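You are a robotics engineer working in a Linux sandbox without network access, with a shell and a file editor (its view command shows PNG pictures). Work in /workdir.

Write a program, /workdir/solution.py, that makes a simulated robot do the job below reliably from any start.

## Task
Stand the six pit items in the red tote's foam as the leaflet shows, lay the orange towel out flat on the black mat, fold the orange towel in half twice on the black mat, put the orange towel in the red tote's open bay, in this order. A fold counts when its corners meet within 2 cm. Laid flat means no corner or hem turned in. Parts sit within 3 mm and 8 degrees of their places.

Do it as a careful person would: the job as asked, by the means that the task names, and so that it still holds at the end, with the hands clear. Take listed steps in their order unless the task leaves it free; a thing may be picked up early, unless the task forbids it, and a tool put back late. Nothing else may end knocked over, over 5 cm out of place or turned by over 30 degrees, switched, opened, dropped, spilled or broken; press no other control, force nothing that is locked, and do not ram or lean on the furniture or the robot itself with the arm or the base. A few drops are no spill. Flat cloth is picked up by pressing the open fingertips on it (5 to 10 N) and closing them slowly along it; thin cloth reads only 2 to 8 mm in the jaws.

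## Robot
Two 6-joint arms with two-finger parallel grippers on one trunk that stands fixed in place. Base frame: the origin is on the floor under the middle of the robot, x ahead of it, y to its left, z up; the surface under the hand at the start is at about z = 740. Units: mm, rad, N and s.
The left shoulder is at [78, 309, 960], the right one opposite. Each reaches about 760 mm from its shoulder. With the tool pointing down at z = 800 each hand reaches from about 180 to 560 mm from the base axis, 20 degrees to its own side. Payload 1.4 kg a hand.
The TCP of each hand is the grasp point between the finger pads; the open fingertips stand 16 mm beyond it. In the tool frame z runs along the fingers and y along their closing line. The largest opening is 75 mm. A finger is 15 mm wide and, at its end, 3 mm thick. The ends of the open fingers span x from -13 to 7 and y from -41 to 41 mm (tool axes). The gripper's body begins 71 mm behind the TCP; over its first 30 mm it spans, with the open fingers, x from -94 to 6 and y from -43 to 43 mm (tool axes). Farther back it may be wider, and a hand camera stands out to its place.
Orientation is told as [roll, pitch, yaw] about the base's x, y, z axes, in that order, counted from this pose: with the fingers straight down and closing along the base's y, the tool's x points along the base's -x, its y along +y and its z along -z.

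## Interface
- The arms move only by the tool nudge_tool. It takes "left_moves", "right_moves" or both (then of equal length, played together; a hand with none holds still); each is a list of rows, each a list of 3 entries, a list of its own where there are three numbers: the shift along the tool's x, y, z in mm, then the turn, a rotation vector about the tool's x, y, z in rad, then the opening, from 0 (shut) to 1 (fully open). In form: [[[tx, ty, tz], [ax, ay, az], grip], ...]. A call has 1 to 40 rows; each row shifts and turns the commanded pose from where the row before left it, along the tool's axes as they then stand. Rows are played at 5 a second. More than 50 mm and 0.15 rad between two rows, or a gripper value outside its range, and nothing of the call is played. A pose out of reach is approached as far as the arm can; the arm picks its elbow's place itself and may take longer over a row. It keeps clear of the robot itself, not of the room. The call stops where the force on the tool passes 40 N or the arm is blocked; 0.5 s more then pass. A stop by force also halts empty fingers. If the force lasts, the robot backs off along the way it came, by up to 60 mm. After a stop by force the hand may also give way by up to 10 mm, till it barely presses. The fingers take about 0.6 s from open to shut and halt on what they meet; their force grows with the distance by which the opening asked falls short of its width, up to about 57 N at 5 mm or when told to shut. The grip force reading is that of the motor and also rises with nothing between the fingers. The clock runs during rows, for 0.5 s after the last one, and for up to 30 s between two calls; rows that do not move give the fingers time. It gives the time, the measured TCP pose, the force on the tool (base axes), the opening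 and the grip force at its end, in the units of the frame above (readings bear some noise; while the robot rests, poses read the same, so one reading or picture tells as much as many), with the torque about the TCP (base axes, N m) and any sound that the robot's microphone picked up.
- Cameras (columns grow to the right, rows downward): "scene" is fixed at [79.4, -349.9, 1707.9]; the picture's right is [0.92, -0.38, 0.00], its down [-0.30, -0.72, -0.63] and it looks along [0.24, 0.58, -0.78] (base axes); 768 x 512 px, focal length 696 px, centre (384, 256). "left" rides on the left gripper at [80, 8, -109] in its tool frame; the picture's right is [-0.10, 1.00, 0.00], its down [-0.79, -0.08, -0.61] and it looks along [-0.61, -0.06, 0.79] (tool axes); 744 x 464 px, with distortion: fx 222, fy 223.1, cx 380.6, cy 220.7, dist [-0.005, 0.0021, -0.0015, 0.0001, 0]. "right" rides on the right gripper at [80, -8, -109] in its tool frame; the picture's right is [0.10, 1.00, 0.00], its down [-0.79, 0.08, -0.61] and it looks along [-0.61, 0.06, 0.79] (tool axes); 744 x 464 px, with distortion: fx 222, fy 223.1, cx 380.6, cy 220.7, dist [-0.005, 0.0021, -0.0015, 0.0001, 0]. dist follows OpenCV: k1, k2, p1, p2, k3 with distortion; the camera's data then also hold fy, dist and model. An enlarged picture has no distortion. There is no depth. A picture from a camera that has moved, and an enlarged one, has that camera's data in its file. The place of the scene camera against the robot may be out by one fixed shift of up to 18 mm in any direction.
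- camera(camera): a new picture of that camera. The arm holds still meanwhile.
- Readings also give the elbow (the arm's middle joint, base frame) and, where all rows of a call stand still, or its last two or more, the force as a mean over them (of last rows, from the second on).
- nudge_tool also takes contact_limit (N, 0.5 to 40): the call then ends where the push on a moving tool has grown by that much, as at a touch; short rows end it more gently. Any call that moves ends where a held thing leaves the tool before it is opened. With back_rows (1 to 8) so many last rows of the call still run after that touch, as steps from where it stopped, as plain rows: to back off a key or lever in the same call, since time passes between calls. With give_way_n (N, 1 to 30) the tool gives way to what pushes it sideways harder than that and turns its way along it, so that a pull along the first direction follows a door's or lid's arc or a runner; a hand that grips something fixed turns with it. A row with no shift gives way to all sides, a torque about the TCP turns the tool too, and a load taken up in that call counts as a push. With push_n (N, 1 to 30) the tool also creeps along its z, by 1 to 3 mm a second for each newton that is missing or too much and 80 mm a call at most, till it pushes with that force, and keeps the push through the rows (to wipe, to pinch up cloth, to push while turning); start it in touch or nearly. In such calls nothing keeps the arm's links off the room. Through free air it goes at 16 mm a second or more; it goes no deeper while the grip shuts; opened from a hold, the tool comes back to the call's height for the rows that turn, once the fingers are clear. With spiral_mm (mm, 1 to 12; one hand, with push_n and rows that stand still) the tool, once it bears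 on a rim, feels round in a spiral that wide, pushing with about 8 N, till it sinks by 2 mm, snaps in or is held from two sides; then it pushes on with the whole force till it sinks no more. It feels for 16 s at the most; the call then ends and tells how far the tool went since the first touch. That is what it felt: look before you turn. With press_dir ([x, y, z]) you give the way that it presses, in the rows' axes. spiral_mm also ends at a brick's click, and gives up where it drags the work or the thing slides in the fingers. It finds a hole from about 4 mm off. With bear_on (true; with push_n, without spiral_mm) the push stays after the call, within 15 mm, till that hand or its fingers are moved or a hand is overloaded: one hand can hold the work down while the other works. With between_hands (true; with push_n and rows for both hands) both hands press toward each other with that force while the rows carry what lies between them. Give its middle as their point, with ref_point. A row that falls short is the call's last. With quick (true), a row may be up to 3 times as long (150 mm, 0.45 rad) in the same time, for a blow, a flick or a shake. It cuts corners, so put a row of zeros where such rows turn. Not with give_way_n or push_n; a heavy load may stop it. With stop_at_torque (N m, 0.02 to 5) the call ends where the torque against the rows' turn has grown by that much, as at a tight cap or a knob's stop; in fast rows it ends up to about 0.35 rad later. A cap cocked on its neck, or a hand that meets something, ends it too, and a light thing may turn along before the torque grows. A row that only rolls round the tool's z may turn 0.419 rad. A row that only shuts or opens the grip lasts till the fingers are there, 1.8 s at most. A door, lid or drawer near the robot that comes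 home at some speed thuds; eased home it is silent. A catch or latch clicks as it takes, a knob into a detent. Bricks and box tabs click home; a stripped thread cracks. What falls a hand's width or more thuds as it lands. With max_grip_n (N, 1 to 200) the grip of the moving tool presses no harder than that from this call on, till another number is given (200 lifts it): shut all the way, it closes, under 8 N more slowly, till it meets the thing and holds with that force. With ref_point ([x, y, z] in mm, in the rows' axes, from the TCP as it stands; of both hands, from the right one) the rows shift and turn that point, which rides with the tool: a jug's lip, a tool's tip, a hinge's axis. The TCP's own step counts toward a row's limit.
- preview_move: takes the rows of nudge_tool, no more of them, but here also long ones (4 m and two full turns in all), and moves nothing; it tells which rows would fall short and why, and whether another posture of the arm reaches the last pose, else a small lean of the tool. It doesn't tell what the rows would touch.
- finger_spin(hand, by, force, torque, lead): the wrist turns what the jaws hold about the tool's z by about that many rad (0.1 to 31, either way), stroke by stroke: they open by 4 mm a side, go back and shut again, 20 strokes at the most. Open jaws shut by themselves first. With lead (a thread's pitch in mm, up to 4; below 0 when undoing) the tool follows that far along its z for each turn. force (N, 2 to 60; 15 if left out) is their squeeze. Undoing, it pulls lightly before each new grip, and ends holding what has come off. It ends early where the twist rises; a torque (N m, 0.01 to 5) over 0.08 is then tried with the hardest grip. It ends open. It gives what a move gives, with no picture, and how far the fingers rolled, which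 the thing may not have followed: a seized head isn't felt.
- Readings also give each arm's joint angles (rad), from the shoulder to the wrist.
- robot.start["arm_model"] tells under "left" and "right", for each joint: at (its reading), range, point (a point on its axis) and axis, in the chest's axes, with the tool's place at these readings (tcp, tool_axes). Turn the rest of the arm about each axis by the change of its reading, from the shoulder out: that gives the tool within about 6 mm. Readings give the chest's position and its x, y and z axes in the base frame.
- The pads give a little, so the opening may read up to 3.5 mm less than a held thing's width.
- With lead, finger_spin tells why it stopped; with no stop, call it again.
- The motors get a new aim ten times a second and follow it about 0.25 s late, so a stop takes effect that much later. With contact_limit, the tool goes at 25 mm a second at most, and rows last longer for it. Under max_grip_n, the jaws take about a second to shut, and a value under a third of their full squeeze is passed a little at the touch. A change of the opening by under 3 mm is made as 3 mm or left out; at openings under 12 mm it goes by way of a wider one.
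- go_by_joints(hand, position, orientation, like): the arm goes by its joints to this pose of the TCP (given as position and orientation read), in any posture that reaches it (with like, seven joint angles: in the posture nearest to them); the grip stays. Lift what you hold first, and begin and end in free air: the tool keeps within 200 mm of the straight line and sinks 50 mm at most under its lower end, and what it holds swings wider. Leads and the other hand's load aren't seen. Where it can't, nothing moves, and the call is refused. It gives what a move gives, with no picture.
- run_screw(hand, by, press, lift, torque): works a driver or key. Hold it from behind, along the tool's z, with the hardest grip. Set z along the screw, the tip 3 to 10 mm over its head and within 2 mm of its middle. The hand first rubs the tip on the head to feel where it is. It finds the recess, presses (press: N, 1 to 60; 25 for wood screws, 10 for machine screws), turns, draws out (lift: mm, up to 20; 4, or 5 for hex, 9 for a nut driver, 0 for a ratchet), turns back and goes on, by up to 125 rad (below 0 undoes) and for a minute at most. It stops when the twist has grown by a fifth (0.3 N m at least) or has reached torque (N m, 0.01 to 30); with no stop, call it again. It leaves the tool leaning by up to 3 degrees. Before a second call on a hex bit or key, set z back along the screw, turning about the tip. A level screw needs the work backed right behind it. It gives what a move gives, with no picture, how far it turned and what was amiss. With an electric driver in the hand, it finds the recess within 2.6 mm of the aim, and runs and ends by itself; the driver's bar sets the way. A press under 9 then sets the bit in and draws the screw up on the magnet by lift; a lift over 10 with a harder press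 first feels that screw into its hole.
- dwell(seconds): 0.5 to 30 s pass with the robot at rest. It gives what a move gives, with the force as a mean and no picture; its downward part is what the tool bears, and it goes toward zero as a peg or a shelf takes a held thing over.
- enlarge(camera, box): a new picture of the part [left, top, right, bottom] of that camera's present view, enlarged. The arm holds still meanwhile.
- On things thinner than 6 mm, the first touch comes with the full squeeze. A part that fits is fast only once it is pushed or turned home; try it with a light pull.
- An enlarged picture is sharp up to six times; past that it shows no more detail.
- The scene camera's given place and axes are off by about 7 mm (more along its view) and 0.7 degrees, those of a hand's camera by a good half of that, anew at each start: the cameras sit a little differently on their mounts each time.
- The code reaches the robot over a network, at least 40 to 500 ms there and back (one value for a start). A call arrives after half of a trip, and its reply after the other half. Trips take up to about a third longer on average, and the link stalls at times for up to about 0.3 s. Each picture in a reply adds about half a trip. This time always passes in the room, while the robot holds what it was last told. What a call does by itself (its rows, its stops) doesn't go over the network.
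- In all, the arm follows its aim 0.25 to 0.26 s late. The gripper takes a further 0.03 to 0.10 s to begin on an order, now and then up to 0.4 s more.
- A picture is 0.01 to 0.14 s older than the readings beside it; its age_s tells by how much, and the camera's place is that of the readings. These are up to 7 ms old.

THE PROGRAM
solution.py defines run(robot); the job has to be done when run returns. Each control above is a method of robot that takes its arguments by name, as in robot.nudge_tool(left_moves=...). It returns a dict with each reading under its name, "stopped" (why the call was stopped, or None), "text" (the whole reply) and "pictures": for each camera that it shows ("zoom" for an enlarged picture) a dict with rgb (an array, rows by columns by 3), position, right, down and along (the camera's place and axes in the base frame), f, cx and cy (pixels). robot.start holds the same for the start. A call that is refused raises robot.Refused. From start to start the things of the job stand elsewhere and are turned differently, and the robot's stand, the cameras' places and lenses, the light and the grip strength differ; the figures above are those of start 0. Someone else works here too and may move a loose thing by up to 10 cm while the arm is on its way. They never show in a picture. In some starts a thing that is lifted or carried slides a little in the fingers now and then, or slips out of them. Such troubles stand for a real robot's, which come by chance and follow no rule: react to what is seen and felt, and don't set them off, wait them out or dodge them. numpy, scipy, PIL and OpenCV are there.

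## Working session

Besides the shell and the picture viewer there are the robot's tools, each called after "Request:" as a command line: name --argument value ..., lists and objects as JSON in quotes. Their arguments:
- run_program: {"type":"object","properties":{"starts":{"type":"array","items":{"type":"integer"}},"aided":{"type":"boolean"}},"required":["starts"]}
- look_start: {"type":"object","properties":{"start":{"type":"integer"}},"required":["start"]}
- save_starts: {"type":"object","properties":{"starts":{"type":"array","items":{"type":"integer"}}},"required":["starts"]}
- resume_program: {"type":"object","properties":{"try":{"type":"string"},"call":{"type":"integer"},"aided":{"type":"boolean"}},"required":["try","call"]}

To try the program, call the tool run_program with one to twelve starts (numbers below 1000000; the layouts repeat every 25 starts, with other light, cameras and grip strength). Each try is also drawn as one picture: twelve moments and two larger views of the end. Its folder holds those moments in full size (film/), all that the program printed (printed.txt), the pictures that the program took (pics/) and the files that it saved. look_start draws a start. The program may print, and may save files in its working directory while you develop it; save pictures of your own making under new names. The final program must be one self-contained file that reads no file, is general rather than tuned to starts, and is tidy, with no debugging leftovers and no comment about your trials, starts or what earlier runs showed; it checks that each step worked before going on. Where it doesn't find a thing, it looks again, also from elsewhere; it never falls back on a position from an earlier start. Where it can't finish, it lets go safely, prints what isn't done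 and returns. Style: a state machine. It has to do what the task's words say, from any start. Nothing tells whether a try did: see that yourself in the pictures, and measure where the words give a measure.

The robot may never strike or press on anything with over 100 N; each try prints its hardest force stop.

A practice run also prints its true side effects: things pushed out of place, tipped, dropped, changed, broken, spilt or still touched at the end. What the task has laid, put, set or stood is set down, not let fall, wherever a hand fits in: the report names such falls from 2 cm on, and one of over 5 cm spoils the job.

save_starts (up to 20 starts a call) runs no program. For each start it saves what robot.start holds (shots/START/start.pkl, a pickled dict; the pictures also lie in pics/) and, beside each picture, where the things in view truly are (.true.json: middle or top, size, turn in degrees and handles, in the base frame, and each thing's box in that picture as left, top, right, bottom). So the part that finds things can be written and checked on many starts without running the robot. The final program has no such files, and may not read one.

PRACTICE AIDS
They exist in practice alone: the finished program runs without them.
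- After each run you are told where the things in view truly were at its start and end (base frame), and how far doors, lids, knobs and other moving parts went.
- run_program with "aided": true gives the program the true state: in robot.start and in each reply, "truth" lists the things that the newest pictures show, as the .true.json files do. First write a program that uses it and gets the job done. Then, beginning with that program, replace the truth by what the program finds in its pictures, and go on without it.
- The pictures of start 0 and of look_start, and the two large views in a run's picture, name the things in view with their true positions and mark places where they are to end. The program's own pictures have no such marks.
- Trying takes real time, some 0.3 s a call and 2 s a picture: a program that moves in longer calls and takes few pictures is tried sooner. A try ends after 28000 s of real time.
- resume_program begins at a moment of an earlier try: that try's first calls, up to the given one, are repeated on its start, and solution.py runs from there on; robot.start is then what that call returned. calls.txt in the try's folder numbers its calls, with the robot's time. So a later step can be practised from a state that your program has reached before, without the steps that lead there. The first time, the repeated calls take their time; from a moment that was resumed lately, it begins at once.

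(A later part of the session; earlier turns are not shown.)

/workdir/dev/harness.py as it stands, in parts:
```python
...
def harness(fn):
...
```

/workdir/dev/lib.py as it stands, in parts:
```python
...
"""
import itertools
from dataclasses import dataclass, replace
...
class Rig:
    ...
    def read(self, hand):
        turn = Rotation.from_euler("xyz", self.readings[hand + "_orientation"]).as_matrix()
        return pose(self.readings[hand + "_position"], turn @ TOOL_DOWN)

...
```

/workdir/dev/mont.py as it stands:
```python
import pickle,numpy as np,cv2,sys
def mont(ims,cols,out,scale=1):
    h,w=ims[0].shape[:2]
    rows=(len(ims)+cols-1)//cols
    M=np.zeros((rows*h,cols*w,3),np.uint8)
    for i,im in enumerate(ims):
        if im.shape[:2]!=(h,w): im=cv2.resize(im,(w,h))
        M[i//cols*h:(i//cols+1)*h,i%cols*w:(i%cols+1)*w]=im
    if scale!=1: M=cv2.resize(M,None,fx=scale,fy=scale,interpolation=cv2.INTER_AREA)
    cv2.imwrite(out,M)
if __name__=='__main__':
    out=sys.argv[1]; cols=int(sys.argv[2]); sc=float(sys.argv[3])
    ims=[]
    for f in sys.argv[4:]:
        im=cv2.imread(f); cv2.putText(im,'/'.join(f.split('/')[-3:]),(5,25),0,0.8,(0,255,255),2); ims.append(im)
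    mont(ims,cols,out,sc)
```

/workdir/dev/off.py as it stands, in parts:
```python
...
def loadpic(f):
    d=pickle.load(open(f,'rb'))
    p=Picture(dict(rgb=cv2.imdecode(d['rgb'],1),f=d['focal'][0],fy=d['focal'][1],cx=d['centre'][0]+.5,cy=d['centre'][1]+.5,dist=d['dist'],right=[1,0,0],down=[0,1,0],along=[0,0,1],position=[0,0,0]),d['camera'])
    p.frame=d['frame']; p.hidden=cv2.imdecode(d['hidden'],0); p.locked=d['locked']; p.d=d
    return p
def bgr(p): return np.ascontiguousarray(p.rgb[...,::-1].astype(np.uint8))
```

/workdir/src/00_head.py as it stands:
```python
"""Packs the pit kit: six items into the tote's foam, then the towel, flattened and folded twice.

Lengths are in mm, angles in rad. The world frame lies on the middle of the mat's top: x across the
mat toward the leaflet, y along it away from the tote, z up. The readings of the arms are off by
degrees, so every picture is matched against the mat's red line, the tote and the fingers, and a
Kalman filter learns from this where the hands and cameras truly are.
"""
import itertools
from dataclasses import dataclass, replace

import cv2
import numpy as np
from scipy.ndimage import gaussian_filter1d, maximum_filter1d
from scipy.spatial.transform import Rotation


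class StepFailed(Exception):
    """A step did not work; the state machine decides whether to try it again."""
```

```bash
cd /workdir && sed -i 's/^import itertools$/import itertools\nfrom collections import Counter/' src/00_head.py && cat > dev/build.py <<'E'
import glob,sys,symtable,builtins,ast,re
parts=[open(f).read().rstrip()+'\n' for f in sorted(glob.glob('/workdir/src/*.py'))]
code='\n\n'.join(parts)
open('/workdir/dev/lib.py','w').write(code)
def check(code):
    top=symtable.symtable(code,'s','exec')
    known={s.get_name() for s in top.get_symbols() if s.is_assigned() or s.is_imported() or s.is_namespace()}|set(dir(builtins))
    def walk(t):
        for s in t.get_symbols():
            if s.is_referenced() and (s.is_global() or t is top) and s.get_name() not in known: print('UNDEFINED',s.get_name(),'in',t.get_name())
        for c in t.get_children(): walk(c)
    walk(top)
    tree=ast.parse(code)
    defined=set(re.findall(r'def (\w+)',code))|set(re.findall(r'^    (\w+)(?:, (?:\w+))* ?[:=]',code,re.M))
    for n in ast.walk(tree):
        if isinstance(n,ast.Attribute) and isinstance(n.ctx,ast.Store): defined.add(n.attr)
    for n in ast.walk(tree):
        if isinstance(n,ast.Attribute) and n.attr not in defined:
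            v=n.value; nm=v.id if isinstance(v,ast.Name) else v.attr if isinstance(v,ast.Attribute) else None
            if nm in('self','rig','picture','calibration','item','transfer','cloth'): print('NO ATTR',nm,n.attr,n.lineno)
if len(sys.argv)>1:
    if sys.argv[1]!='final':
        code+='\n\n'+open('/workdir/dev/harness.py').read()+''.join('\n\n'+open(f).read() for f in sys.argv[1:])
    open('/workdir/solution.py','w').write(code)
    compile(code,'solution.py','exec')
check(code)
E
python3 dev/build.py dev/full.py
```

```text
UNDEFINED self in top
```

Request:
run_program --starts '[4,6]' --aided true

```text
start 4: the program ran to its end; ended at 1094 s after 731 calls; force stops 0; side effects: pit oil is still touched; picture: runs/012_start4/film.png
truly, at the start (base frame, mm): yellow oil bottle middle [398.0, 262.0, 781.0], turned 93.0 degrees; blue cleaner bottle middle [275.0, 307.0, 778.0], turned -126.0 degrees; clear wheel tube middle [500.0, 234.0, 766.0], turned -123.0 degrees; green battery tin middle [432.0, 339.0, 759.0], turned 46.0 degrees; purple step gauge middle [295.0, 365.0, 756.0], turned 3.0 degrees; pink grease pot middle [347.0, 231.0, 759.0], turned -23.0 degrees; orange towel middle [374.0, 511.0, 767.0], its own corners [[292.0, 547.0, 745.0], [392.0, 441.0, 745.0], [311.0, 493.0, 765.0], [467.0, 610.0, 750.0]], 22% lying open; black mat top [385.0, 410.0, 742.0], turned -90.0 degrees; red tote's open bay top [422.0, 20.0, 744.0], turned -90.0 degrees; red tote middle [375.0, 20.0, 754.0], turned -90.0 degrees; black motor box middle [290.0, -220.0, 758.0], turned 7.0 degrees; shipping label middle [458.0, -255.0, 815.0], turned -90.0 degrees; yellow wheel box middle [298.0, -295.0, 755.0], turned -4.0 degrees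; label feeder middle [496.0, -255.0, 777.0], turned -90.0 degrees; pit kit leaflet middle [677.0, 166.0, 873.0], turned -87.0 degrees
truly, at the end (base frame, mm): yellow oil bottle middle [259.0, 112.0, 829.0], turned 92.0 degrees; blue cleaner bottle middle [458.0, 251.0, 778.0], turned -74.0 degrees; clear wheel tube middle [500.0, 234.0, 766.0], turned -123.0 degrees; green battery tin middle [432.0, 339.0, 759.0], turned 46.0 degrees; purple step gauge middle [310.0, 211.0, 756.0], turned 30.0 degrees; pink grease pot middle [400.0, 212.0, 759.0], turned 3.0 degrees; orange towel middle [374.0, 511.0, 767.0], its own corners [[292.0, 547.0, 745.0], [392.0, 441.0, 745.0], [311.0, 493.0, 765.0], [467.0, 610.0, 750.0]], 22% lying open; black mat top [385.0, 410.0, 742.0], turned -90.0 degrees; red tote's open bay top [422.0, 20.0, 744.0], turned -90.0 degrees; red tote middle [375.0, 20.0, 754.0], turned -90.0 degrees; white shell box middle [345.0, -380.0, 774.0], turned 0.0 degrees; yellow wheel box middle [298.0, -295.0, 755.0], turned -4.0 degrees; black motor box middle [290.0, -220.0, 758.0], turned 7.0 degrees; brown carton left bottom flap middle [295.0, -525.0, 748.0], turned to 0.0 degrees (shut 90.0, open 0.0); brown carton front bottom flap middle [291.0, -560.0, 742.0], turned to 0.0 degrees (shut 90.0, open 0.0); brown carton left wall middle [380.0, -525.0, 748.0], turned to 2.0 degrees (shut 90.0, open 0.0)
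truly, parts that move: brown carton left bottom flap turns from 90 (shut) to 0 (open) degrees: 0 at the start, 0 to 0 on the way, 0 at the end; brown carton front bottom flap turns from 90 (shut) to 0 (open) degrees: 0 at the start, 0 to 0 on the way, 0 at the end; brown carton left wall turns from 90 (shut) to 0 (open) degrees: 2 at the start, 2 to 2 on the way, 2 at the end
Setback: the pink grease pot sits badly in the fingers.
Setback: the pink grease pot sits badly in the fingers.
Setback: the pink grease pot sits badly in the fingers.
Setback: the pink grease pot sits badly in the fingers.
Setback: the pink grease pot sits badly in the fingers.
Setback: the pink grease pot sits badly in the fingers.
Setback: the pink grease pot sits badly in the fingers.
Setback: the pink grease pot sits badly in the fingers.
Setback: the purple step gauge sits badly in the fingers.
Setback: the purple step gauge sits badly in the fingers.
Setback: the purple step gauge sits badly in the fingers.
Setback: the purple step gauge sits badly in the fingers.
Setback: the purple step gauge sits badly in the fingers.
Setback: the purple step gauge sits badly in the fingers.
Setback: the blue cleaner bottle sits badly in the fingers.
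Setback: the blue cleaner bottle sits badly in the fingers.
Setback: the blue cleaner bottle sits badly in the fingers.
Setback: the blue cleaner bottle sits badly in the fingers.
Setback: the blue cleaner bottle sits badly in the fingers.
Setback: the blue cleaner bottle sits badly in the fingers.
Setback: the blue cleaner bottle sits badly in the fingers.
Setback: the blue cleaner bottle sits badly in the fingers.
Setback: the yellow oil bottle sits badly in the fingers.
Setback: the yellow oil bottle sits badly in the fingers.
Setback: the yellow oil bottle sits badly in the fingers.
Setback: the yellow oil bottle sits badly in the fingers.
Setback: the yellow oil bottle sits badly in the fingers.
Setback: the yellow oil bottle sits badly in the fingers.
Setback: the yellow oil bottle sits badly in the fingers.
Setback: the yellow oil bottle sits badly in the fingers.
Not done: stand the pink grease pot in the foam; stand the purple step gauge in the foam; stand the blue cleaner bottle in the foam; stand the yellow 
real 1286 s

start 6: the program ran to its end; ended at 754 s after 479 calls; force stops 0; side effects: pit cleaner is still touched; picture: runs/012_start6/film.png
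truly, at the start (base frame, mm): yellow oil bottle middle [468.0, -137.0, 781.0], turned 44.0 degrees; blue cleaner bottle middle [479.0, -77.0, 778.0], turned -105.0 degrees; clear wheel tube middle [402.0, -82.0, 766.0], turned -17.0 degrees; green battery tin middle [443.0, -27.0, 759.0], turned -45.0 degrees; purple step gauge middle [341.0, -36.0, 756.0], turned 45.0 degrees; pink grease pot middle [556.0, -104.0, 759.0], turned -19.0 degrees; orange towel middle [626.0, 98.0, 767.0], its own corners [[593.0, 181.0, 745.0], [589.0, 35.0, 745.0], [568.0, 129.0, 765.0], [761.0, 102.0, 750.0]], 22% lying open; black mat top [562.0, 18.0, 742.0], turned -135.0 degrees; red tote's open bay top [312.0, -284.0, 744.0], turned -135.0 degrees; red tote middle [279.0, -251.0, 754.0], turned -135.0 degrees; pit kit leaflet middle [575.0, -389.0, 873.0], turned -131.0 degrees; shipping label middle [144.0, -504.0, 815.0], turned -135.0 degrees
truly, at the end (base frame, mm): yellow oil bottle middle [382.0, 28.0, 781.0], turned 72.0 degrees; blue cleaner bottle middle [307.0, -100.0, 823.0], turned 166.0 degrees; clear wheel tube middle [516.0, -47.0, 766.0], turned -17.0 degrees; green battery tin middle [443.0, -27.0, 759.0], turned -45.0 degrees; purple step gauge middle [395.0, 3.0, 756.0], turned 48.0 degrees; pink grease pot middle [257.0, -200.0, 776.0], turned -97.0 degrees; orange towel middle [626.0, 98.0, 767.0], its own corners [[593.0, 181.0, 745.0], [589.0, 35.0, 745.0], [568.0, 129.0, 765.0], [761.0, 102.0, 750.0]], 22% lying open; black mat top [562.0, 18.0, 742.0], turned -135.0 degrees; red tote's open bay top [393.0, -244.0, 745.0], turned -135.0 degrees; red tote middle [360.0, -212.0, 755.0], turned -135.0 degrees; pit kit leaflet middle [575.0, -389.0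, 873.0], turned -131.0 degrees; shipping label middle [144.0, -504.0, 815.0], turned -135.0 degrees
Setback: no grasp takes the purple step gauge to its pocket.
Setback: no grasp takes the purple step gauge to its pocket.
Setback: no grasp takes the purple step gauge to its pocket.
Setback: no grasp takes the purple step gauge to its pocket.
Setback: no grasp takes the purple step gauge to its pocket.
Setback: no grasp takes the purple step gauge to its pocket.
Setback: no grasp takes the purple step gauge to its pocket.
Setback: no grasp takes the purple step gauge to its pocket.
Setback: no grasp takes the purple step gauge to its pocket.
Setback: no grasp takes the purple step gauge to its pocket.
Setback: no grasp takes the purple step gauge to its pocket.
Setback: no grasp takes the purple step gauge to its pocket.
Setback: the tote did not follow.
Setback: the pink grease pot sits badly in the fingers.
Setback: the pink grease pot sits badly in the fingers.
Setback: the pink grease pot sits badly in the fingers.
Setback: the pink grease pot sits badly in the fingers.
Setback: the pink grease pot sits badly in the fingers.
Setback: the pink grease pot sits badly in the fingers.
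Setback: the pink grease pot sits badly in the fingers.
Setback: the pink grease pot sits badly in the fingers.
Setback: the right arm does not reach.
Setback: the blue cleaner bottle sits badly in the fingers.
Setback: the blue cleaner bottle sits badly in the fingers.
Setback: the blue cleaner bottle sits badly in the fingers.
Setback: the blue cleaner bottle sits badly in the fingers.
Setback: the blue cleaner bottle sits badly in the fingers.
Setback: the blue cleaner bottle sits badly in the fingers.
Setback: the blue cleaner bottle sits badly in the fingers.
Setback: the blue cleaner bottle sits badly in the fingers.
Not done: stand the pink grease pot in the foam; stand the purple step gauge in the foam; stand the blue cleaner bottle in the foam; stand the yellow 
real 736 s
```

```bash
cd /workdir && grep -n "PLAN\|Setback\|STATE draw" runs/012_start6/log.txt | head -60 | cut -c1-220; grep -n -A32 "STATE draw_tote" runs/012_start6/log.txt | cut -c1-200 | head -80
```

```text
30:PLAN purple step gauge right lean 7.51 7.5 w 14 False [-118.67 -195.27   -0.01] [-0. -0.  1.] -> [-135.  -80.    0.] [0. 0. 1.] 0.83
40:Setback: no grasp takes the purple step gauge to its pocket.
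44:Setback: no grasp takes the purple step gauge to its pocket.
47:Setback: no grasp takes the purple step gauge to its pocket.
50:Setback: no grasp takes the purple step gauge to its pocket.
53:Setback: no grasp takes the purple step gauge to its pocket.
56:Setback: no grasp takes the purple step gauge to its pocket.
59:Setback: no grasp takes the purple step gauge to its pocket.
62:Setback: no grasp takes the purple step gauge to its pocket.
65:Setback: no grasp takes the purple step gauge to its pocket.
68:Setback: no grasp takes the purple step gauge to its pocket.
71:Setback: no grasp takes the purple step gauge to its pocket.
74:Setback: no grasp takes the purple step gauge to its pocket.
77:PLAN yellow oil bottle right lean -0.04 -0.0 w 26 False [  43.82 -176.11   -0.38] [-0. -0.  1.] -> [-135.  -120.    -0.4] [0. 0. 1.] 1.84
114:PLAN clear wheel tube right lean 15.03 15.0 w 32 False [ -42.67 -184.58    0.  ] [0. 0. 1.] -> [ 15. -80.   0.] [-0. -0.  1.] 1.62
149:STATE draw_tote_out clear wheel tube (array([ 13.4, -78.5,  24. ]), 28.0, 0)
177:Setback: the tote did not follow.
180:STATE draw_tote_out clear wheel tube (array([ 13.4, -78.5,  24. ]), 28.0, 0)
210:PLAN pink grease pot right lean 15.0 15.0 w 28 True [ 82.17 -90.87  -0.02] [ 0. -0.  1.] -> [ -56.85 -366.97   12.  ] [-0.  0.  1.] 0.15
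235:Setback: the pink grease pot sits badly in the fingers.
258:PLAN pink grease pot right lean -7.5 -7.5 w 28 True [ 105. -120.    0.] [0. 0. 1.] -> [ -56.8  -366.46   12.  ] [-0. -0.  1.] 0.16
287:Setback: the pink grease pot sits badly in the fingers.
311:PLAN pink grease pot right lean -7.5 -7.5 w 28 True [ 135. -120.    0.] [0. 0. 1.] -> [ -62.22 -369.95   12.  ] [-0. -0.  1.] 0.16
340:Setback: the pink grease pot sits badly in the fingers.
364:PLAN pink grease pot right lean -0.0 -0.0 w 28 True [ 105. -120.    0.] [0. 0. 1.] -> [ -61.24 -368.73   12.  ] [0. 0. 1.] 0.16
392:Setback: the pink grease pot sits badly in the fingers.
415:PLAN pink grease pot right lean 15.0 15.0 w 28 True [  75. -120.    0.] [0. 0. 1.] -> [ -60.91 -368.56   12.  ] [0. 0. 1.] 0.19
443:Setback: the pink grease pot sits badly in the fingers.
466:PLAN pink grease pot right lean 22.5 22.5 w 28 True [ 105. -120.    0.] [0. 0. 1.] -> [ -60.64 -367.18   12.  ] [-0. -0.  1.] 0.15
492:Setback: the pink grease pot sits badly in the fingers.
515:PLAN pink grease pot right lean -15.0 -15.0 w 28 True [  75. -120.    0.] [0. 0. 1.] -> [ -60.91 -366.69   12.  ] [-0.  0.  1.] 0.13
543:Setback: the pink grease pot sits badly in the fingers.
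566:PLAN pink grease pot right lean -0.0 -0.0 w 28 True [  75. -120.    0.] [0. 0. 1.] -> [ -58.86 -367.14   12.  ] [0. 0. 1.] 0.16
593:Setback: the pink grease pot sits badly in the fingers.
598:Setback: the right arm does not reach.
604:PLAN blue cleaner bottle right lean 7.51 7.5 w 21 True [   8.65 -124.79   -0.4 ] [0. 0. 1.] -> [-101.81 -265.83   12.  ] [-0. -0.  1.] 0.21
631:Setback: the blue cleaner bottle sits badly in the fingers.
655:PLAN blue cleaner bottle right lean 7.5 7.5 w 21 True [  75.  -120.    -0.4] [0. 0. 1.] -> [-100.41 -263.77   12.  ] [-0. -0.  1.] 0.18
685:Setback: the blue cleaner bottle sits badly in the fingers.
707:PLAN blue cleaner bottle right lean -7.5 -7.5 w 21 True [  75.  -120.    -0.4] [0. 0. 1.] -> [ -99.56 -263.52   12.  ] [-0.  0.  1.] 0.17
734:Setback: the blue cleaner bottle sits badly in the fingers.
757:PLAN blue cleaner bottle right lean 7.5 7.5 w 21 True [  45.  -120.    -0.4] [0. 0. 1.] -> [-102.15 -264.62   12.  ] [-0. -0.  1.] 0.22
783:Setback: the blue cleaner bottle sits badly in the fingers.
807:PLAN blue cleaner bottle right lean 15.0 15.0 w 21 True [  75.  -120.    -0.4] [0. 0. 1.] -> [-101.69 -263.82   12.  ] [-0. -0.  1.] 0.2
836:Setback: the blue cleaner bottle sits badly in the fingers.
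859:PLAN blue cleaner bottle right lean 7.5 7.5 w 21 True [  45.  -120.    -0.4] [0. 0. 1.] -> [-101.28 -264.4    12.  ] [ 0. -0.  1.] 0.19
887:Setback: the blue cleaner bottle sits badly in the fingers.
910:PLAN blue cleaner bottle right lean 15.0 15.0 w 21 True [  45.  -120.    -0.4] [0. 0. 1.] -> [-100.45 -264.32   12.  ] [ 0. -0.  1.] 0.19
936:Setback: the blue cleaner bottle sits badly in the fingers.
959:PLAN blue cleaner bottle right lean 15.0 15.0 w 21 True [ 105.  -120.    -0.4] [0. 0. 1.] -> [-100.38 -264.43   12.  ] [ 0. -0.  1.] 0.19
987:Setback: the blue cleaner bottle sits badly in the fingers.
149:STATE draw_tote_out clear wheel tube (array([ 13.4, -78.5,  24. ]), 28.0, 0)
150-  [55] nudge_tool rx14 p[365.8, -147.6, 811.8] F[3.4, 0.4, -0.9] w25.5 g0.0  t=104.2 real=1.6  
151-  [56] camera camera=right t=None real=1.0  
152-     fix right 142 0.99 d [ 0.2 -0.2 -0.2] [ 1.2  0.1 -0.1] sd [0.7 0.4 0.4] tote [ -10.23 -390.75    0.  ]
153-  [57] nudge_tool rx3 p[362.5, -144.9, 803.2] F[0.8, -0.2, 0.5] w25.5 g0.1  t=105.7 real=0.6  
154-  [58] nudge_tool rx2 p[358.7, -146.3, 796.1] F[1.0, 0.5, 1.9] w25.5 g0.1  t=106.8 real=0.6  
155-  [59] nudge_tool rx6 p[358.0, -145.7, 766.5] F[-0.9, -1.7, 1.2] w25.5 g0.1 contact_limit=12 t=108.6 real=0.7  
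156-  [60] nudge_tool rx3 p[358.3, -145.9, 765.3] F[-2.1, -1.2, 1.0] w2.9 g31.3 max_grip_n=35 t=110.9 real=1.2  
157-  [61] nudge_tool rx3 p[359.2, -145.9, 768.6] F[1.4, 0.4, -5.9] w2.9 g31.6  t=112.2 real=0.8  
158-  [62] nudge_tool rx19 p[444.1, -104.8, 779.8] F[-5.5, -2.8, -3.6] w3.1 g32.0 contact_limit=20 t=116.6 real=3.2  
159-  [63] nudge_tool rx2 p[444.0, -102.7, 777.3] F[0.3, -1.5, -2.9] w3.1 g31.1  t=117.7 real=0.7  
160-  [64] nudge_tool rx2 p[441.8, -103.6, 772.1] F[-0.3, -0.9, -2.9] w2.9 g31.0  t=118.7 real=0.7  
161-  [65] camera camera=right t=None real=1.1  
162-     fix right 70 0.58 d [ 0.6 -0.1 -0.1] [ 1.1  1.1 -1. ] sd [1.  0.8 0.7] tote [  20.72 -301.17   -0.01]
163-  [66] nudge_tool rx2 p[440.9, -103.2, 771.0] F[0.6, -1.3, -0.2] w2.9 g30.7 contact_limit=20 t=120.2 real=0.8  
164-  [67] nudge_tool rx2 p[441.0, -102.9, 768.7] F[2.9, 0.0, -1.2] w2.9 g31.4  t=121.3 real=0.6  
165-  [68] nudge_tool rx2 p[441.1, -102.7, 768.6] F[4.1, 0.6, 2.2] w2.9 g31.0  t=122.3 real=0.7  
166-  [69] camera camera=right t=None real=1.0  
167-     fix right 72 0.63 d [-0.1 -0.1  0. ] [ 0.1 -0.2 -0.4] sd [1.  0.8 0.6] tote [  20.51 -300.59    0.  ]
168-  [70] nudge_tool rx1 p[440.9, -102.8, 768.6] F[6.0, 1.5, 1.7] w2.9 g30.7 contact_limit=20 t=123.6 real=0.7  
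169-  [71] nudge_tool rx2 p[440.7, -102.8, 768.5] F[5.5, 1.1, 4.2] w2.9 g31.2  t=124.7 real=0.6  
170-  [72] nudge_tool rx2 p[439.9, -103.4, 768.3] F[3.5, 0.3, 1.8] w3.1 g31.1  t=125.7 real=0.6  
171-  [73] camera camera=right t=None real=1.2  
172-     fix right 81 0.68 d [-0.  -0.2 -0. ] [ 0.4  0.  -0.2] sd [0.8 0.7 0.5] tote [  20.78 -302.12    0.  ]
173-  [74] nudge_tool rx2 p[431.3, -105.3, 766.7] F[0.9, -0.3, 1.1] w19.5 g0.2  t=127.2 real=0.8  
174-  [75] nudge_tool rx5 p[423.7, -109.1, 845.2] F[0.4, -0.2, -1.6] w19.5 g0.0  t=128.9 real=0.8  
175-  [76] camera camera=right t=None real=1.0  
176-     fix right 157 0.81 d [-0.4  0.   0. ] [-0.8 -0.5 -0.4] sd [0.8 0.8 0.4] tote [  20.3  -307.92    0.01]
177-Setback: the tote did not follow.
178-STATE recover clear wheel tube (array([ 13.4, -78.5,  24. ]), 28.0, 0)
179-STATE choose clear wheel tube (array([ 13.4, -78.5,  24. ]), 28.0, 0)
180:STATE draw_tote_out clear wheel tube (array([ 13.4, -78.5,  24. ]), 28.0, 0)
181-  [77] nudge_tool rx7 p[437.2, -105.5, 816.8] F[-3.8, -1.8, -0.1] w26.5 g0.0  t=131.5 real=1.1  
182-  [78] camera camera=right t=None real=1.1  
183-     fix right 135 0.86 d [-0.1  0.   0. ] [-0.5 -0.1  0.2] sd [0.7 0.8 0.4] tote [  20.21 -308.16    0.  ]
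184-  [79] nudge_tool rx3 p[442.6, -104.3, 804.4] F[1.2, 0.1, 1.2] w26.5 g0.0  t=133.0 real=0.6  
185-  [80] nudge_tool rx2 p[437.4, -107.2, 796.9] F[-1.1, 0.6, 0.8] w26.5 g0.2  t=134.0 real=0.7  
186-  [81] nudge_tool rx6 p[439.4, -106.6, 770.7] F[-0.2, -0.4, 0.9] w26.5 g0.1 contact_limit=12 t=135.9 real=0.8  
187-  [82] nudge_tool rx2 p[438.6, -106.9, 768.4] F[-0.6, -0.8, 1.3] w26.5 g0.1  t=137.0 real=0.4  
188-  [83] nudge_tool rx3 p[437.9, -108.2, 766.8] F[-2.7, -0.3, 0.5] w2.9 g30.6 max_grip_n=35 t=139.3 real=1.2  
189-  [84] nudge_tool rx3 p[436.8, -107.6, 768.1] F[2.1, 0.6, -5.1] w2.9 g31.0  t=140.6 real=0.8  
190-  [85] nudge_tool rx2 p[442.3, -107.2, 772.6] F[1.7, 0.3, -5.6] w3.1 g31.0 contact_limit=20 t=141.6 real=1.0  
191-  [86] nudge_tool rx2 p[442.0, -106.1, 772.6] F[2.2, 0.3, -4.3] w2.9 g31.4  t=142.6 real=0.7  
192-  [87] nudge_tool rx2 p[442.1, -106.5, 772.7] F[2.4, 0.5, -4.8] w3.1 g30.5  t=143.7 real=0.6  
193-  [88] camera camera=right t=None real=1.1  
194-     fix right 62 0.49 d [ 0.2  0.  -0. ] [ 0.2  0.5 -0.3] sd [0.8 0.8 0.6] tote [  23.16 -304.77   -0.02]
195-  [89] nudge_tool rx2 p[439.2, -104.3, 770.2] F[4.2, 1.5, -4.1] w2.9 g30.6 contact_limit=20 t=145.4 real=1.0  
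196-  [90] nudge_tool rx2 p[438.3, -103.8, 769.5] F[1.4, 0.3, -2.5] w2.9 g30.5  t=146.4 real=0.6  
197-  [91] nudge_tool rx2 p[438.1, -103.2, 769.4] F[1.2, -0.4, -3.0] w2.9 g31.0  t=147.4 real=0.7  
198-  [92] camera camera=right t=None real=1.0  
199-     fix right 77 0.66 d [ 0.2 -0.1 -0.1] [ 0.6  0.6 -0.3] sd [0.7 0.8 0.5] tote [  19.81 -303.47    0.  ]
200-  [93] nudge_tool rx1 p[438.4, -103.2, 768.6] F[0.7, -0.5, -0.1] w2.9 g30.9 contact_limit=20 t=148.7 real=0.9  
201-  [94] nudge_tool rx2 p[438.2, -103.1, 767.8] F[4.1, 1.4, -1.1] w2.9 g30.7  t=149.8 real=1.0  
202-  [95] nudge_tool rx2 p[438.3, -103.4, 767.6] F[4.3, 1.0, -1.4] w2.9 g30.4  t=150.8 real=0.7  
203-  [96] camera camera=right t=None real=1.0  
204-     fix right 79 0.69 d [-0.  -0.1  0. ] [-0.  -0.1 -0.2] sd [0.7 0.8 0.5] tote [  20.11 -303.37    0.01]
205-  [97] nudge_tool rx2 p[430.4, -106.6, 765.0] F[0.2, -0.3, -1.7] w19.0 g0.1  t=152.6 real=0.9  
206-  [98] nudge_tool rx5 p[425.6, -108.9, 853.4] F[-0.1, 0.0, -2.9] w19.0 g0.1  t=154.3 real=0.8  
207-  [99] camera camera=right t=None real=0.9  
208-     fix right 158 0.81 d [-0.2  0.  -0.1] [-0.2 -0.3 -0.4] sd [0.7 0.8 0.4] tote [  20.52 -306.16    0.01]
209-STATE choose clear wheel tube (array([ 13.4, -78.5,  24. ]), 28.0, 0)
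210-PLAN pink grease pot right lean 15.0 15.0 w 28 True [ 82.17 -90.87  -0.02] [ 0. -0.  1.] -> [ -56.85 -366.97   12.  ] [-0.  0.  1.] 0.15
211-STATE hover pink grease pot (array([ 82. , -90.5,  17. ]), 26.0, 0)
212-  [100] nudge_tool rx12 p[561.7, -94.2, 832.0] F[-5.7, -2.1, -0.3] w74.9 g0.0  t=158.0 real=1.4  
```

View /workdir/runs/012_start6/film.png

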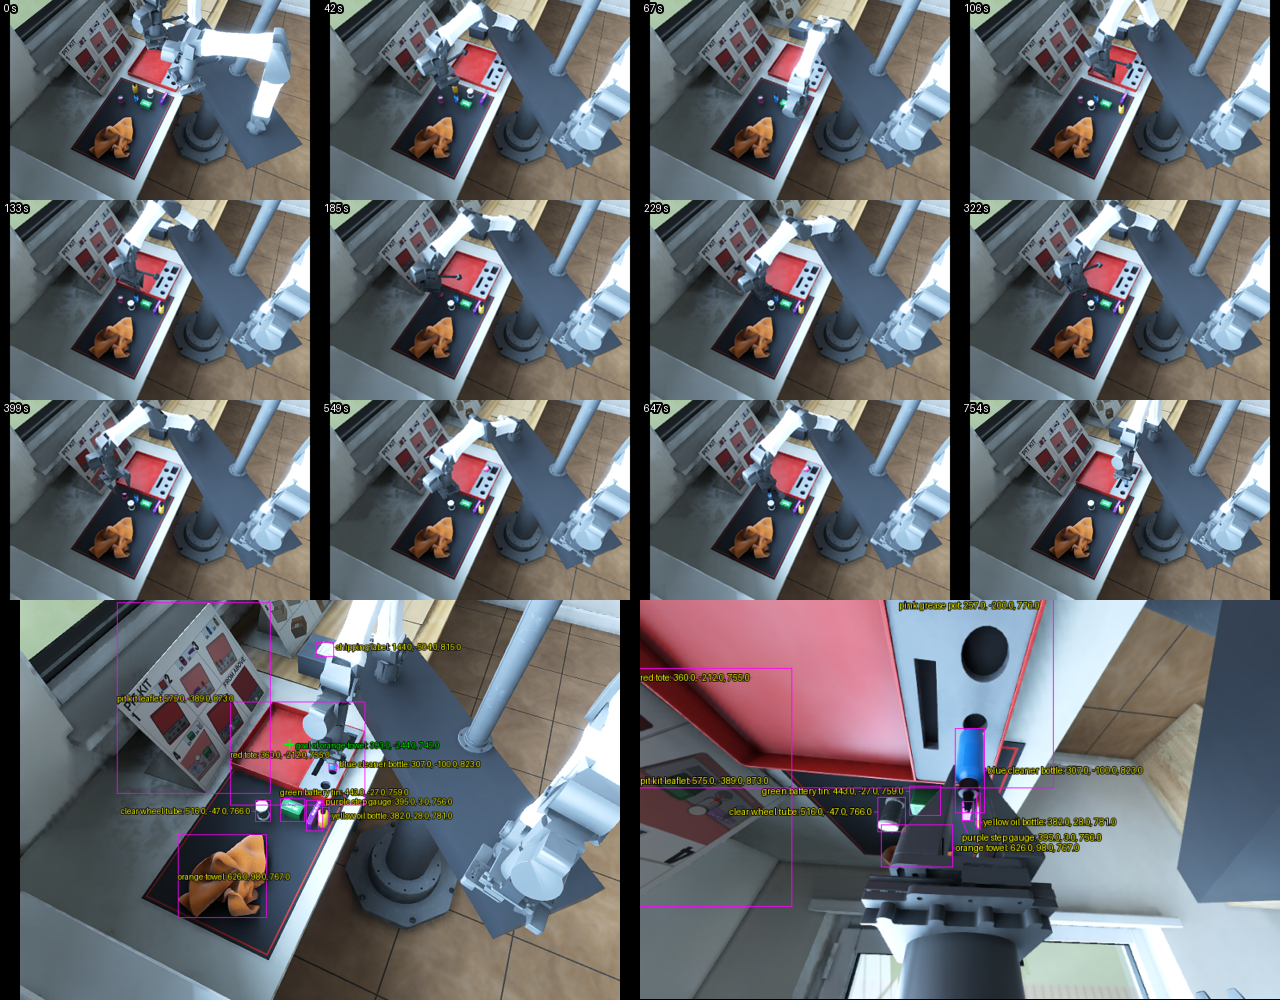

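```bash
cd /workdir && sed -n '28,46p;585,606p' runs/012_start6/log.txt | cut -c1-220; grep -n "STATE hover" -B2 -A40 runs/012_start4/log.txt | sed -n 1,75p | cut -c1-200
```

```text
     fix right 168 0.99 d [0. 0. 0.] [-0.2 -0.3  0.2] sd [0.8 0.3 0.5] tote [ -10.18 -390.92    0.  ]
STATE choose  
PLAN purple step gauge right lean 7.51 7.5 w 14 False [-118.67 -195.27   -0.01] [-0. -0.  1.] -> [-135.  -80.    0.] [0. 0. 1.] 0.83
STATE hover purple step gauge (array([-118.1, -194.5,   14. ]), 90.0, 0)
  [10] nudge_tool lx9 p[201.8, 382.7, 993.6] F[0.5, -0.3, 1.7] w74.9 g0.2  t=12.9 real=2.1  
  [11] nudge_tool rx8 p[352.4, -24.9, 810.0] F[-2.1, -3.2, 0.8] w74.9 g0.0  t=15.2 real=1.2  
  [12] camera camera=right t=None real=1.2  
     fix right 120 0.98 d [-0.6  0.1 -0.1] [ 2.7 -3.3 -2. ] sd [0.9 0.3 0.7] tote [ -10.18 -390.85    0.  ]
  [13] enlarge camera=right box=[259, 67, 529, 235] t=None real=1.5  ['2.75 times; it has an f, cx and cy of its own']
     fix right 24 1.00 d [0. 0. 0.] [0. 0. 0.] sd [0.9 0.3 0.8] tote [ -10.18 -390.85    0.  ]
     find purple step gauge 0.55 [-119.08 -194.87   14.38] [-0. -0. -1.] (array([-118.1, -194.5,   14. ]), 90.0, 0)
STATE choose purple step gauge (array([-118.1, -194.5,   14. ]), 90.0, 0)
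Setback: no grasp takes the purple step gauge to its pocket.
STATE recover purple step gauge (array([-118.1, -194.5,   14. ]), 90.0, 0)
  [14] nudge_tool rx3 p[349.1, -28.5, 848.7] F[0.8, 0.1, -1.1] w74.9 g0.0  t=21.8 real=2.2  
STATE choose purple step gauge (array([-118.1, -194.5,   14. ]), 90.0, 0)
Setback: no grasp takes the purple step gauge to its pocket.
STATE recover purple step gauge (array([-118.1, -194.5,   14. ]), 90.0, 0)
STATE choose purple step gauge (array([-118.1, -194.5,   14. ]), 90.0, 0)
  [286] camera camera=right t=None real=1.2  
     fix right 130 0.82 d [-0.2  0.  -0. ] [ 0.2  0.1 -0.3] sd [0.6 0.6 0.4] tote [  18.69 -306.33    0.01]
  [287] enlarge camera=right box=[287, 137, 477, 256] t=None real=1.2  ['3.90 times; it has an f, cx and cy of its own']
     fix right 54 0.89 d [-0. -0.  0.] [0.1 0.  0. ] sd [0.5 0.6 0.4] tote [  18.7  -306.34    0.01]
     refit pink grease pot 41 1.0 [ 0.93 -0.2   0.04] [-0.21 -0.86  0.13] mid [ -54.97 -364.99   64.48] tilt 1.81 (array([ -53.7, -363.5,   65. ]), -62.0, 1)
     refit pink grease pot 41 1.0 [ 0.97 -0.21  0.03] [-0.22 -0.88  0.18] mid [ -54.97 -365.02   64.53] tilt 1.85 (array([ -53.7, -363.5,   65. ]), -62.0, 1)
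     refit pink grease pot 41 1.0 [0.01 0.01 0.03] [ 0. -0.  0.] mid [ -54.97 -365.02   64.53] tilt 1.85 (array([ -53.7, -363.5,   65. ]), -62.0, 1)
STATE insert pink grease pot (array([ -53.7, -363.5,   65. ]), -62.0, 1)
Setback: the pink grease pot sits badly in the fingers.
STATE recover pink grease pot (array([ -53.7, -363.5,   65. ]), -62.0, 1)
STATE put_aside pink grease pot (array([ -53.7, -363.5,   65. ]), -62.0, 1)
  [288] nudge_tool rx1 p[267.3, -196.6, 830.7] F[0.4, -0.5, -1.9] w27.0 g32.6  t=457.8 real=0.7  
STATE carry_over pink grease pot (array([ -55.9, -367. ,   77. ]), -62.0, 1)
Setback: the right arm does not reach.
STATE recover pink grease pot (array([ -55.9, -367. ,   77. ]), -62.0, 1)
  [289] nudge_tool rx18 p[271.4, -194.3, 795.8] F[-1.2, -1.1, 0.4] w27.0 g32.4 contact_limit=7 t=461.3 real=2.1 stopped in row 10 (right hand): the force on the tool changed by as much as was asked; the commanded pose no
  [290] nudge_tool rx2 p[271.4, -193.6, 795.9] F[1.6, -0.2, 0.7] w43.2 g0.0  t=462.8 real=0.7  
  [291] nudge_tool rx4 p[268.5, -196.0, 853.2] F[1.1, -0.2, -1.6] w43.2 g0.1  t=464.2 real=0.6  
STATE choose pink grease pot (array([ -61.5, -369.8,   34. ]), -52.0, 61)
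PLAN blue cleaner bottle right lean 7.51 7.5 w 21 True [   8.65 -124.79   -0.4 ] [0. 0. 1.] -> [-101.81 -265.83   12.  ] [-0. -0.  1.] 0.21
STATE hover blue cleaner bottle (array([   8.5, -124.5,   36. ]), -60.0, 0)
  [292] nudge_tool rx8 p[488.5, -69.6, 861.6] F[-7.0, -3.9, -1.3] w74.9 g0.0  t=467.0 real=1.2  
29-STATE choose  
30-PLAN pink grease pot left lean -7.48 -7.5 w 28 True [ -37.75 -178.94   -0.01] [0. 0. 1.] -> [ -88.23 -450.88   12.  ] [-0. -0.  1.] 0.23
31:STATE hover pink grease pot (array([ -38., -179.,   17.]), -23.0, 0)
32-  [10] nudge_tool lx8 p[347.5, 231.9, 815.6] F[-1.4, -0.6, 1.1] w75.0 g0.1  t=11.9 real=2.3  
33-  [11] camera camera=left t=None real=1.3  
34-     fix left 85 1.00 d [ 0.5 -0.3 -0.2] [-2.8 -2.4 -1. ] sd [0.5 0.4 0.5] tote [ -10.18 -390.88   -0.  ]
35-  [12] enlarge camera=left box=[302, 135, 461, 234] t=None real=1.2  ['4.67 times; it has an f, cx and cy of its own']
36-     fix left 0 0.00 d [0. 0. 0.] [0. 0. 0.] sd [0.6 0.4 0.5] tote [ -10.18 -390.88   -0.  ]
37-     find pink grease pot 0.82 [ -37.81 -179.11   17.69] [0. 0. 1.] (array([ -38., -179.,   17.]), -23.0, 0)
38-STATE pick pink grease pot (array([ -38., -179.,   17.]), -23.0, 0)
39-  [13] nudge_tool lx1 p[348.1, 231.9, 815.3] F[-0.1, -0.5, 0.5] w44.0 g0.0  t=14.5 real=0.5  
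40-  [14] nudge_tool lx2 p[350.2, 232.4, 806.8] F[-3.4, -0.2, 1.6] w44.0 g0.2  t=15.6 real=0.4  
41-  [15] nudge_tool lx7 p[348.3, 233.8, 772.9] F[0.5, -0.6, 0.8] w44.0 g0.0 contact_limit=12 t=17.6 real=0.8  
42-  [16] nudge_tool lx3 p[347.8, 233.7, 772.5] F[-1.5, 0.3, 2.1] w27.4 g53.7 max_grip_n=35 t=18.9 real=1.1  
43-  [17] nudge_tool lx1 p[347.8, 233.6, 772.5] F[-1.6, -0.4, 2.0] w27.2 g34.1  t=19.7 real=0.6  
44-  [18] nudge_tool lx3 p[343.6, 234.2, 789.0] F[3.6, -1.7, -2.5] w27.2 g34.6  t=20.9 real=0.9  
45-STATE carry_over pink grease pot (array([ -43., -178.,   34.]), -23.0, 1)
46-  [19] nudge_tool rx12 p[199.4, -375.2, 995.9] F[2.2, -0.2, 1.2] w75.0 g0.1  t=23.9 real=2.4  
47-  [20] nudge_tool lx23 p[307.4, -29.4, 816.4] F[-3.0, 4.1, -0.1] w27.2 g34.4  t=29.8 real=3.6  
48-  [21] camera camera=left t=None real=1.3  
49-     fix left 117 0.99 d [ 1.2 -0.2  0.3] [ 5.9  3.7 -6.4] sd [0.4 0.5 0.4] tote [ -10.19 -390.89   -0.  ]
50-  [22] enlarge camera=left box=[288, 148, 473, 264] t=None real=0.9  ['4.00 times; it has an f, cx and cy of its own']
51-     fix left 37 0.84 d [ 0. -0. -0.] [ 0.1 -0.1 -0.1] sd [0.4 0.5 0.4] tote [ -10.19 -390.88   -0.  ]
52-     refit pink grease pot 39 1.0 [-0.71 -0.36  0.02] [-0.2   0.24  0.59] mid [ -80.18 -445.13   57.94] tilt 0.96 (array([ -80., -445.,   57.]), -112.0, 1)
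53-     refit pink grease pot 39 1.0 [-0.74 -0.38  0.01] [-0.21  0.27  0.65] mid [ -80.19 -445.1    58.  ] tilt 0.99 (array([ -80., -445.,   57.]), -112.0, 1)
54-     refit pink grease pot 39 1.0 [-0.01  0.02  0.02] [ 0. -0. -0.] mid [ -80.19 -445.1    58.  ] tilt 0.98 (array([ -80., -445.,   57.]), -112.0, 1)
55-STATE insert pink grease pot (array([ -80., -445.,   57.]), -112.0, 1)
56-Setback: the pink grease pot sits badly in the fingers.
57-STATE recover pink grease pot (array([ -80., -445.,   57.]), -112.0, 1)
58-STATE put_aside pink grease pot (array([ -80., -445.,   57.]), -112.0, 1)
59-  [23] nudge_tool lx1 p[306.1, -27.7, 825.1] F[0.2, -1.0, -0.2] w27.2 g34.1  t=31.0 real=0.6  
60-STATE carry_over pink grease pot (array([ -81., -443.,   65.]), -112.0, 1)
61-  [24] nudge_tool lx19 p[310.5, 212.6, 789.1] F[2.1, -1.0, -0.9] w27.2 g34.5  t=36.1 real=3.0  
62-  [25] camera camera=left t=None real=1.2  
63-     fix left 181 0.96 d [ 0.1 -0.  -0.2] [-0.7 -0.   0.2] sd [0.4 0.2 0.3] tote [ -10.21 -390.89   -0.  ]
64-  [26] enlarge camera=left box=[288, 149, 472, 264] t=None real=1.0  ['4.03 times; it has an f, cx and cy of its own']
65-     fix left 0 0.00 d [0. 0. 0.] [0. 0. 0.] sd [0.4 0.3 0.4] tote [ -10.21 -390.89   -0.  ]
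66-     refit pink grease pot 39 1.0 [-0.01 -0.07  0.01] [-0.03  0.02  0.09] mid [ -76.14 -200.32   33.53] tilt 0.72 (array([ -76., -200.,   33.]), -83.0, 2)
67-     refit pink grease pot 39 1.0 [-0.02 -0.08  0.01] [-0.03  0.02  0.1 ] mid [ -76.14 -200.31   33.53] tilt 0.71 (array([ -76., -200.,   33.]), -83.0, 2)
68-     refit pink grease pot 39 1.0 [ 0.01 -0.    0.02] [-0. -0.  0.] mid [ -76.14 -200.31   33.54] tilt 0.71 (array([ -76., -200.,   33.]), -83.0, 2)
69-STATE set_down pink grease pot (array([ -76., -200.,   33.]), -83.0, 2)
70-  [27] nudge_tool lx2 p[314.4, 212.6, 784.3] F[0.7, -0.1, 0.9] w27.2 g34.5  t=37.5 real=0.7  
71-  [28] nudge_tool lx2 p[310.8, 212.9, 778.7] F[-1.8, 1.3, 0.2] w27.2 g34.5  t=38.5 real=0.6  
--
78-STATE choose pink grease pot (array([ -74., -199.,   17.]), -83.0, 0)
79-PLAN pink grease pot left lean 7.5 7.5 w 28 True [ -75. -200.    0.] [0. 0. 1.] -> [ -88.55 -450.92   12.  ] [-0. -0.  1.] 0.24
80:STATE hover pink grease pot (array([ -74., -199.,   17.]), -83.0, 0)
81-  [33] nudge_tool lx9 p[317.4, 212.1, 814.5] F[1.1, 0.6, -0.7] w75.0 g0.0  t=47.8 real=1.7  
82-  [34] camera camera=left t=None real=1.2  
83-     fix left 223 0.97 d [0.1 0.2 0.1] [-0.7  1.  -0.1] sd [0.3 0.3 0.4] tote [ -10.46 -390.9    -0.  ]
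84-  [35] enlarge camera=left box=[291, 106, 464, 214] t=None real=1.2  ['4.30 times; it has an f, cx and cy of its own']
85-     fix left 12 1.00 d [0. 0. 0.] [0. 0. 0.] sd [0.4 0.2 0.4] tote [ -10.46 -390.9    -0.  ]
86-     find pink grease pot 0.82 [ -74.21 -199.96   17.56] [ 0. -0.  1.] (array([ -74., -199.,   17.]), -83.0, 0)
87-STATE pick pink grease pot (array([ -74., -199.,   17.]), -83.0, 0)
88-  [36] nudge_tool lx1 p[317.5, 212.1, 814.6] F[0.5, -0.6, -1.0] w45.1 g0.0  t=51.0 real=0.7  
89-  [37] nudge_tool lx2 p[315.0, 211.4, 808.3] F[0.8, -0.5, 0.5] w45.1 g0.0  t=52.0 real=0.4  
90-  [38] nudge_tool lx8 p[311.4, 212.1, 770.2] F[0.0, 0.0, 1.0] w45.1 g0.1 contact_limit=12 t=54.2 real=0.8  
91-  [39] nudge_tool lx2 p[311.5, 212.9, 769.8] F[-1.4, 1.5, 0.7] w45.1 g0.0  t=55.1 real=0.6  
92-  [40] nudge_tool lx2 p[311.6, 212.6, 769.2] F[-1.6, 0.9, 0.7] w45.1 g0.1  t=56.1 real=0.4  
93-  [41] nudge_tool lx2 p[314.2, 212.1, 769.6] F[-1.3, -0.9, 0.8] w45.1 g0.1  t=57.0 real=0.4  
94-  [42] nudge_tool lx3 p[313.9, 211.4, 769.7] F[0.9, 0.0, -1.0] w27.1 g53.6 max_grip_n=35 t=58.4 real=0.6  
95-  [43] nudge_tool lx1 p[313.9, 211.8, 769.6] F[-0.8, 0.0, 0.6] w27.2 g34.7  t=59.6 real=0.7  
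96-  [44] nudge_tool lx3 p[310.5, 213.1, 789.5] F[2.0, -0.4, -2.6] w27.2 g34.5  t=60.8 real=1.0  
97-STATE carry_over pink grease pot (array([ -78., -198.,   37.]), -83.0, 1)
98-  [45] nudge_tool lx19 p[307.3, -36.4, 824.2] F[-1.6, 3.9, 0.3] w27.2 g34.5  t=65.9 real=2.9  
99-  [46] camera camera=left t=None real=1.3  
100-     fix left 113 0.99 d [ 0.2 -0.4 -0.1] [ 0.6  0.7 -0.1] sd [0.4 0.4 0.4] tote [ -10.42 -390.89   -0.  ]
101-  [47] enlarge camera=left box=[278, 132, 483, 260] t=None real=0.9  ['3.62 times; it has an f, cx and cy of its own']
102-     fix left 27 0.79 d [ 0. -0.  0.] [ 0.1 -0.1 -0. ] sd [0.4 0.4 0.4] tote [ -10.43 -390.89   -0.  ]
103-     refit pink grease pot 42 1.0 [-0.82 -0.5   0.02] [ 0.03 -0.19  0.08] mid [ -81.42 -450.04   69.66] tilt 2.08 (array([ -81., -449.,   69.]), -127.0, 1)
104-     refit pink grease pot 42 1.0 [-0.84 -0.51  0.02] [ 0.03 -0.19  0.08] mid [ -81.42 -450.04   69.66] tilt 2.1 (array([ -81., -449.,   69.]), -127.0, 1)
105-     refit pink grease pot 42 1.0 [ 0.   -0.01  0.03] [-0. -0.  0.] mid [ -81.42 -450.04   69.66] tilt 2.11 (array([ -81., -449.,   69.]), -127.0, 1)
106-STATE insert pink grease pot (array([ -81., -449.,   69.]), -127.0, 1)
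107-Setback: the pink grease pot sits badly in the fingers.
108-STATE recover pink grease pot (array([ -81., -449.,   69.]), -127.0, 1)
```

```bash
cd /workdir && cat dev/off.py dev/t_item.py | head -70; cd dev; cat > t1.py <<'E'
from off import *
from t_item import *
p=loadpic('/workdir/runs/012_start6/p013_right.pkl')
p=p[0] if isinstance(p,tuple) else p
cv2.imwrite('/tmp/a.png',bgr(p))
E
python3 t1.py 2>&1 | tail -5
```

```text
import pickle,json,glob,time,sys
from lib import *
from mont import mont
np.set_printoptions(suppress=True,linewidth=200)
def wt(T,name):
    m=T['black mat']; W=inverse(flat_pose(m['top'][0],m['top'][1],np.radians(m['yaw']+90),742.)); t=T[name]
    if 'own_corners' in t: return carry(W,np.array(t['own_corners']))
    c=carry(W,np.array([t['centre']]))[0]; return flat_pose(c[0],c[1],np.radians(t['yaw']-m['yaw']-90),t['foot_top_z'][0]-742)
class FakeRobot:
    Refused=ValueError
    def __init__(s,d): s.start=d
def start(s):
    import os
    fn=f'/tmp/st{s}.pkl'
    d=pickle.load(open(f'/workdir/shots/{s}/start.pkl','rb')); T={}
    for f in glob.glob(f'/workdir/shots/{s}/pics/*.true.json'):
        for t in json.load(open(f))['things']: T[t['name']]=t
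    rig=Rig(FakeRobot(d)); pics=[Picture(d['pictures'][c],c) for c in('scene','left','right')]
    if os.path.exists(fn):
        rig.calibration,X=pickle.load(open(fn,'rb'))
        for p,x in zip(pics,X): p.frame,p.hidden,p.locked=x
        return rig,pics,T
    rig.calibrate(pics)
    pickle.dump((rig.calibration,[(p.frame,p.hidden,p.locked) for p in pics]),open(fn,'wb'))
    return rig,pics,T
def loadpic(f):
    d=pickle.load(open(f,'rb'))
    p=Picture(dict(rgb=cv2.imdecode(d['rgb'],1),f=d['focal'][0],fy=d['focal'][1],cx=d['centre'][0]+.5,cy=d['centre'][1]+.5,dist=d['dist'],right=[1,0,0],down=[0,1,0],along=[0,0,1],position=[0,0,0]),d['camera'])
    p.frame=d['frame']; p.hidden=cv2.imdecode(d['hidden'],0); p.locked=d['locked']; p.d=d
    return p
def bgr(p): return np.ascontiguousarray(p.rgb[...,::-1].astype(np.uint8))
from off import *
def truth(T,n):
    F=wt(T,n); return F@flat_pose(0,0,np.pi/2)
def draw(im,p,item,F,col):
    pts,nr=silhouette(p,item,F)
    for u in p.project(carry(F,pts)): cv2.circle(im,(int(round(u[0])),int(round(u[1]))),1,col,-1)
if __name__=='__main__':
  ims=[]
  names=list(ITEMS)
  for i,k in enumerate([4,7,10,13,16,19,23,26,29,32,35,38]):
    p=loadpic(glob.glob(f'../runs/007_start1/p{k:03d}_*.pkl')[0]); n=names[i%6]; it=ITEMS[n]
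    t=time.time(); s,F=find_item(p,it,p.d['tote']); t=time.time()-t
    Ft=truth(p.d['truth'],n); im=bgr(p)
    if F is not None:
        draw(im,p,it,F,(0,255,0)); d=twist_between(Ft,F); print(n,round(s,2),d[3:].round(1),np.degrees(d[2]).round(1),round(t,2))
    ims.append(im)
  mont(ims,3,'/tmp/m.png',0.8)
```

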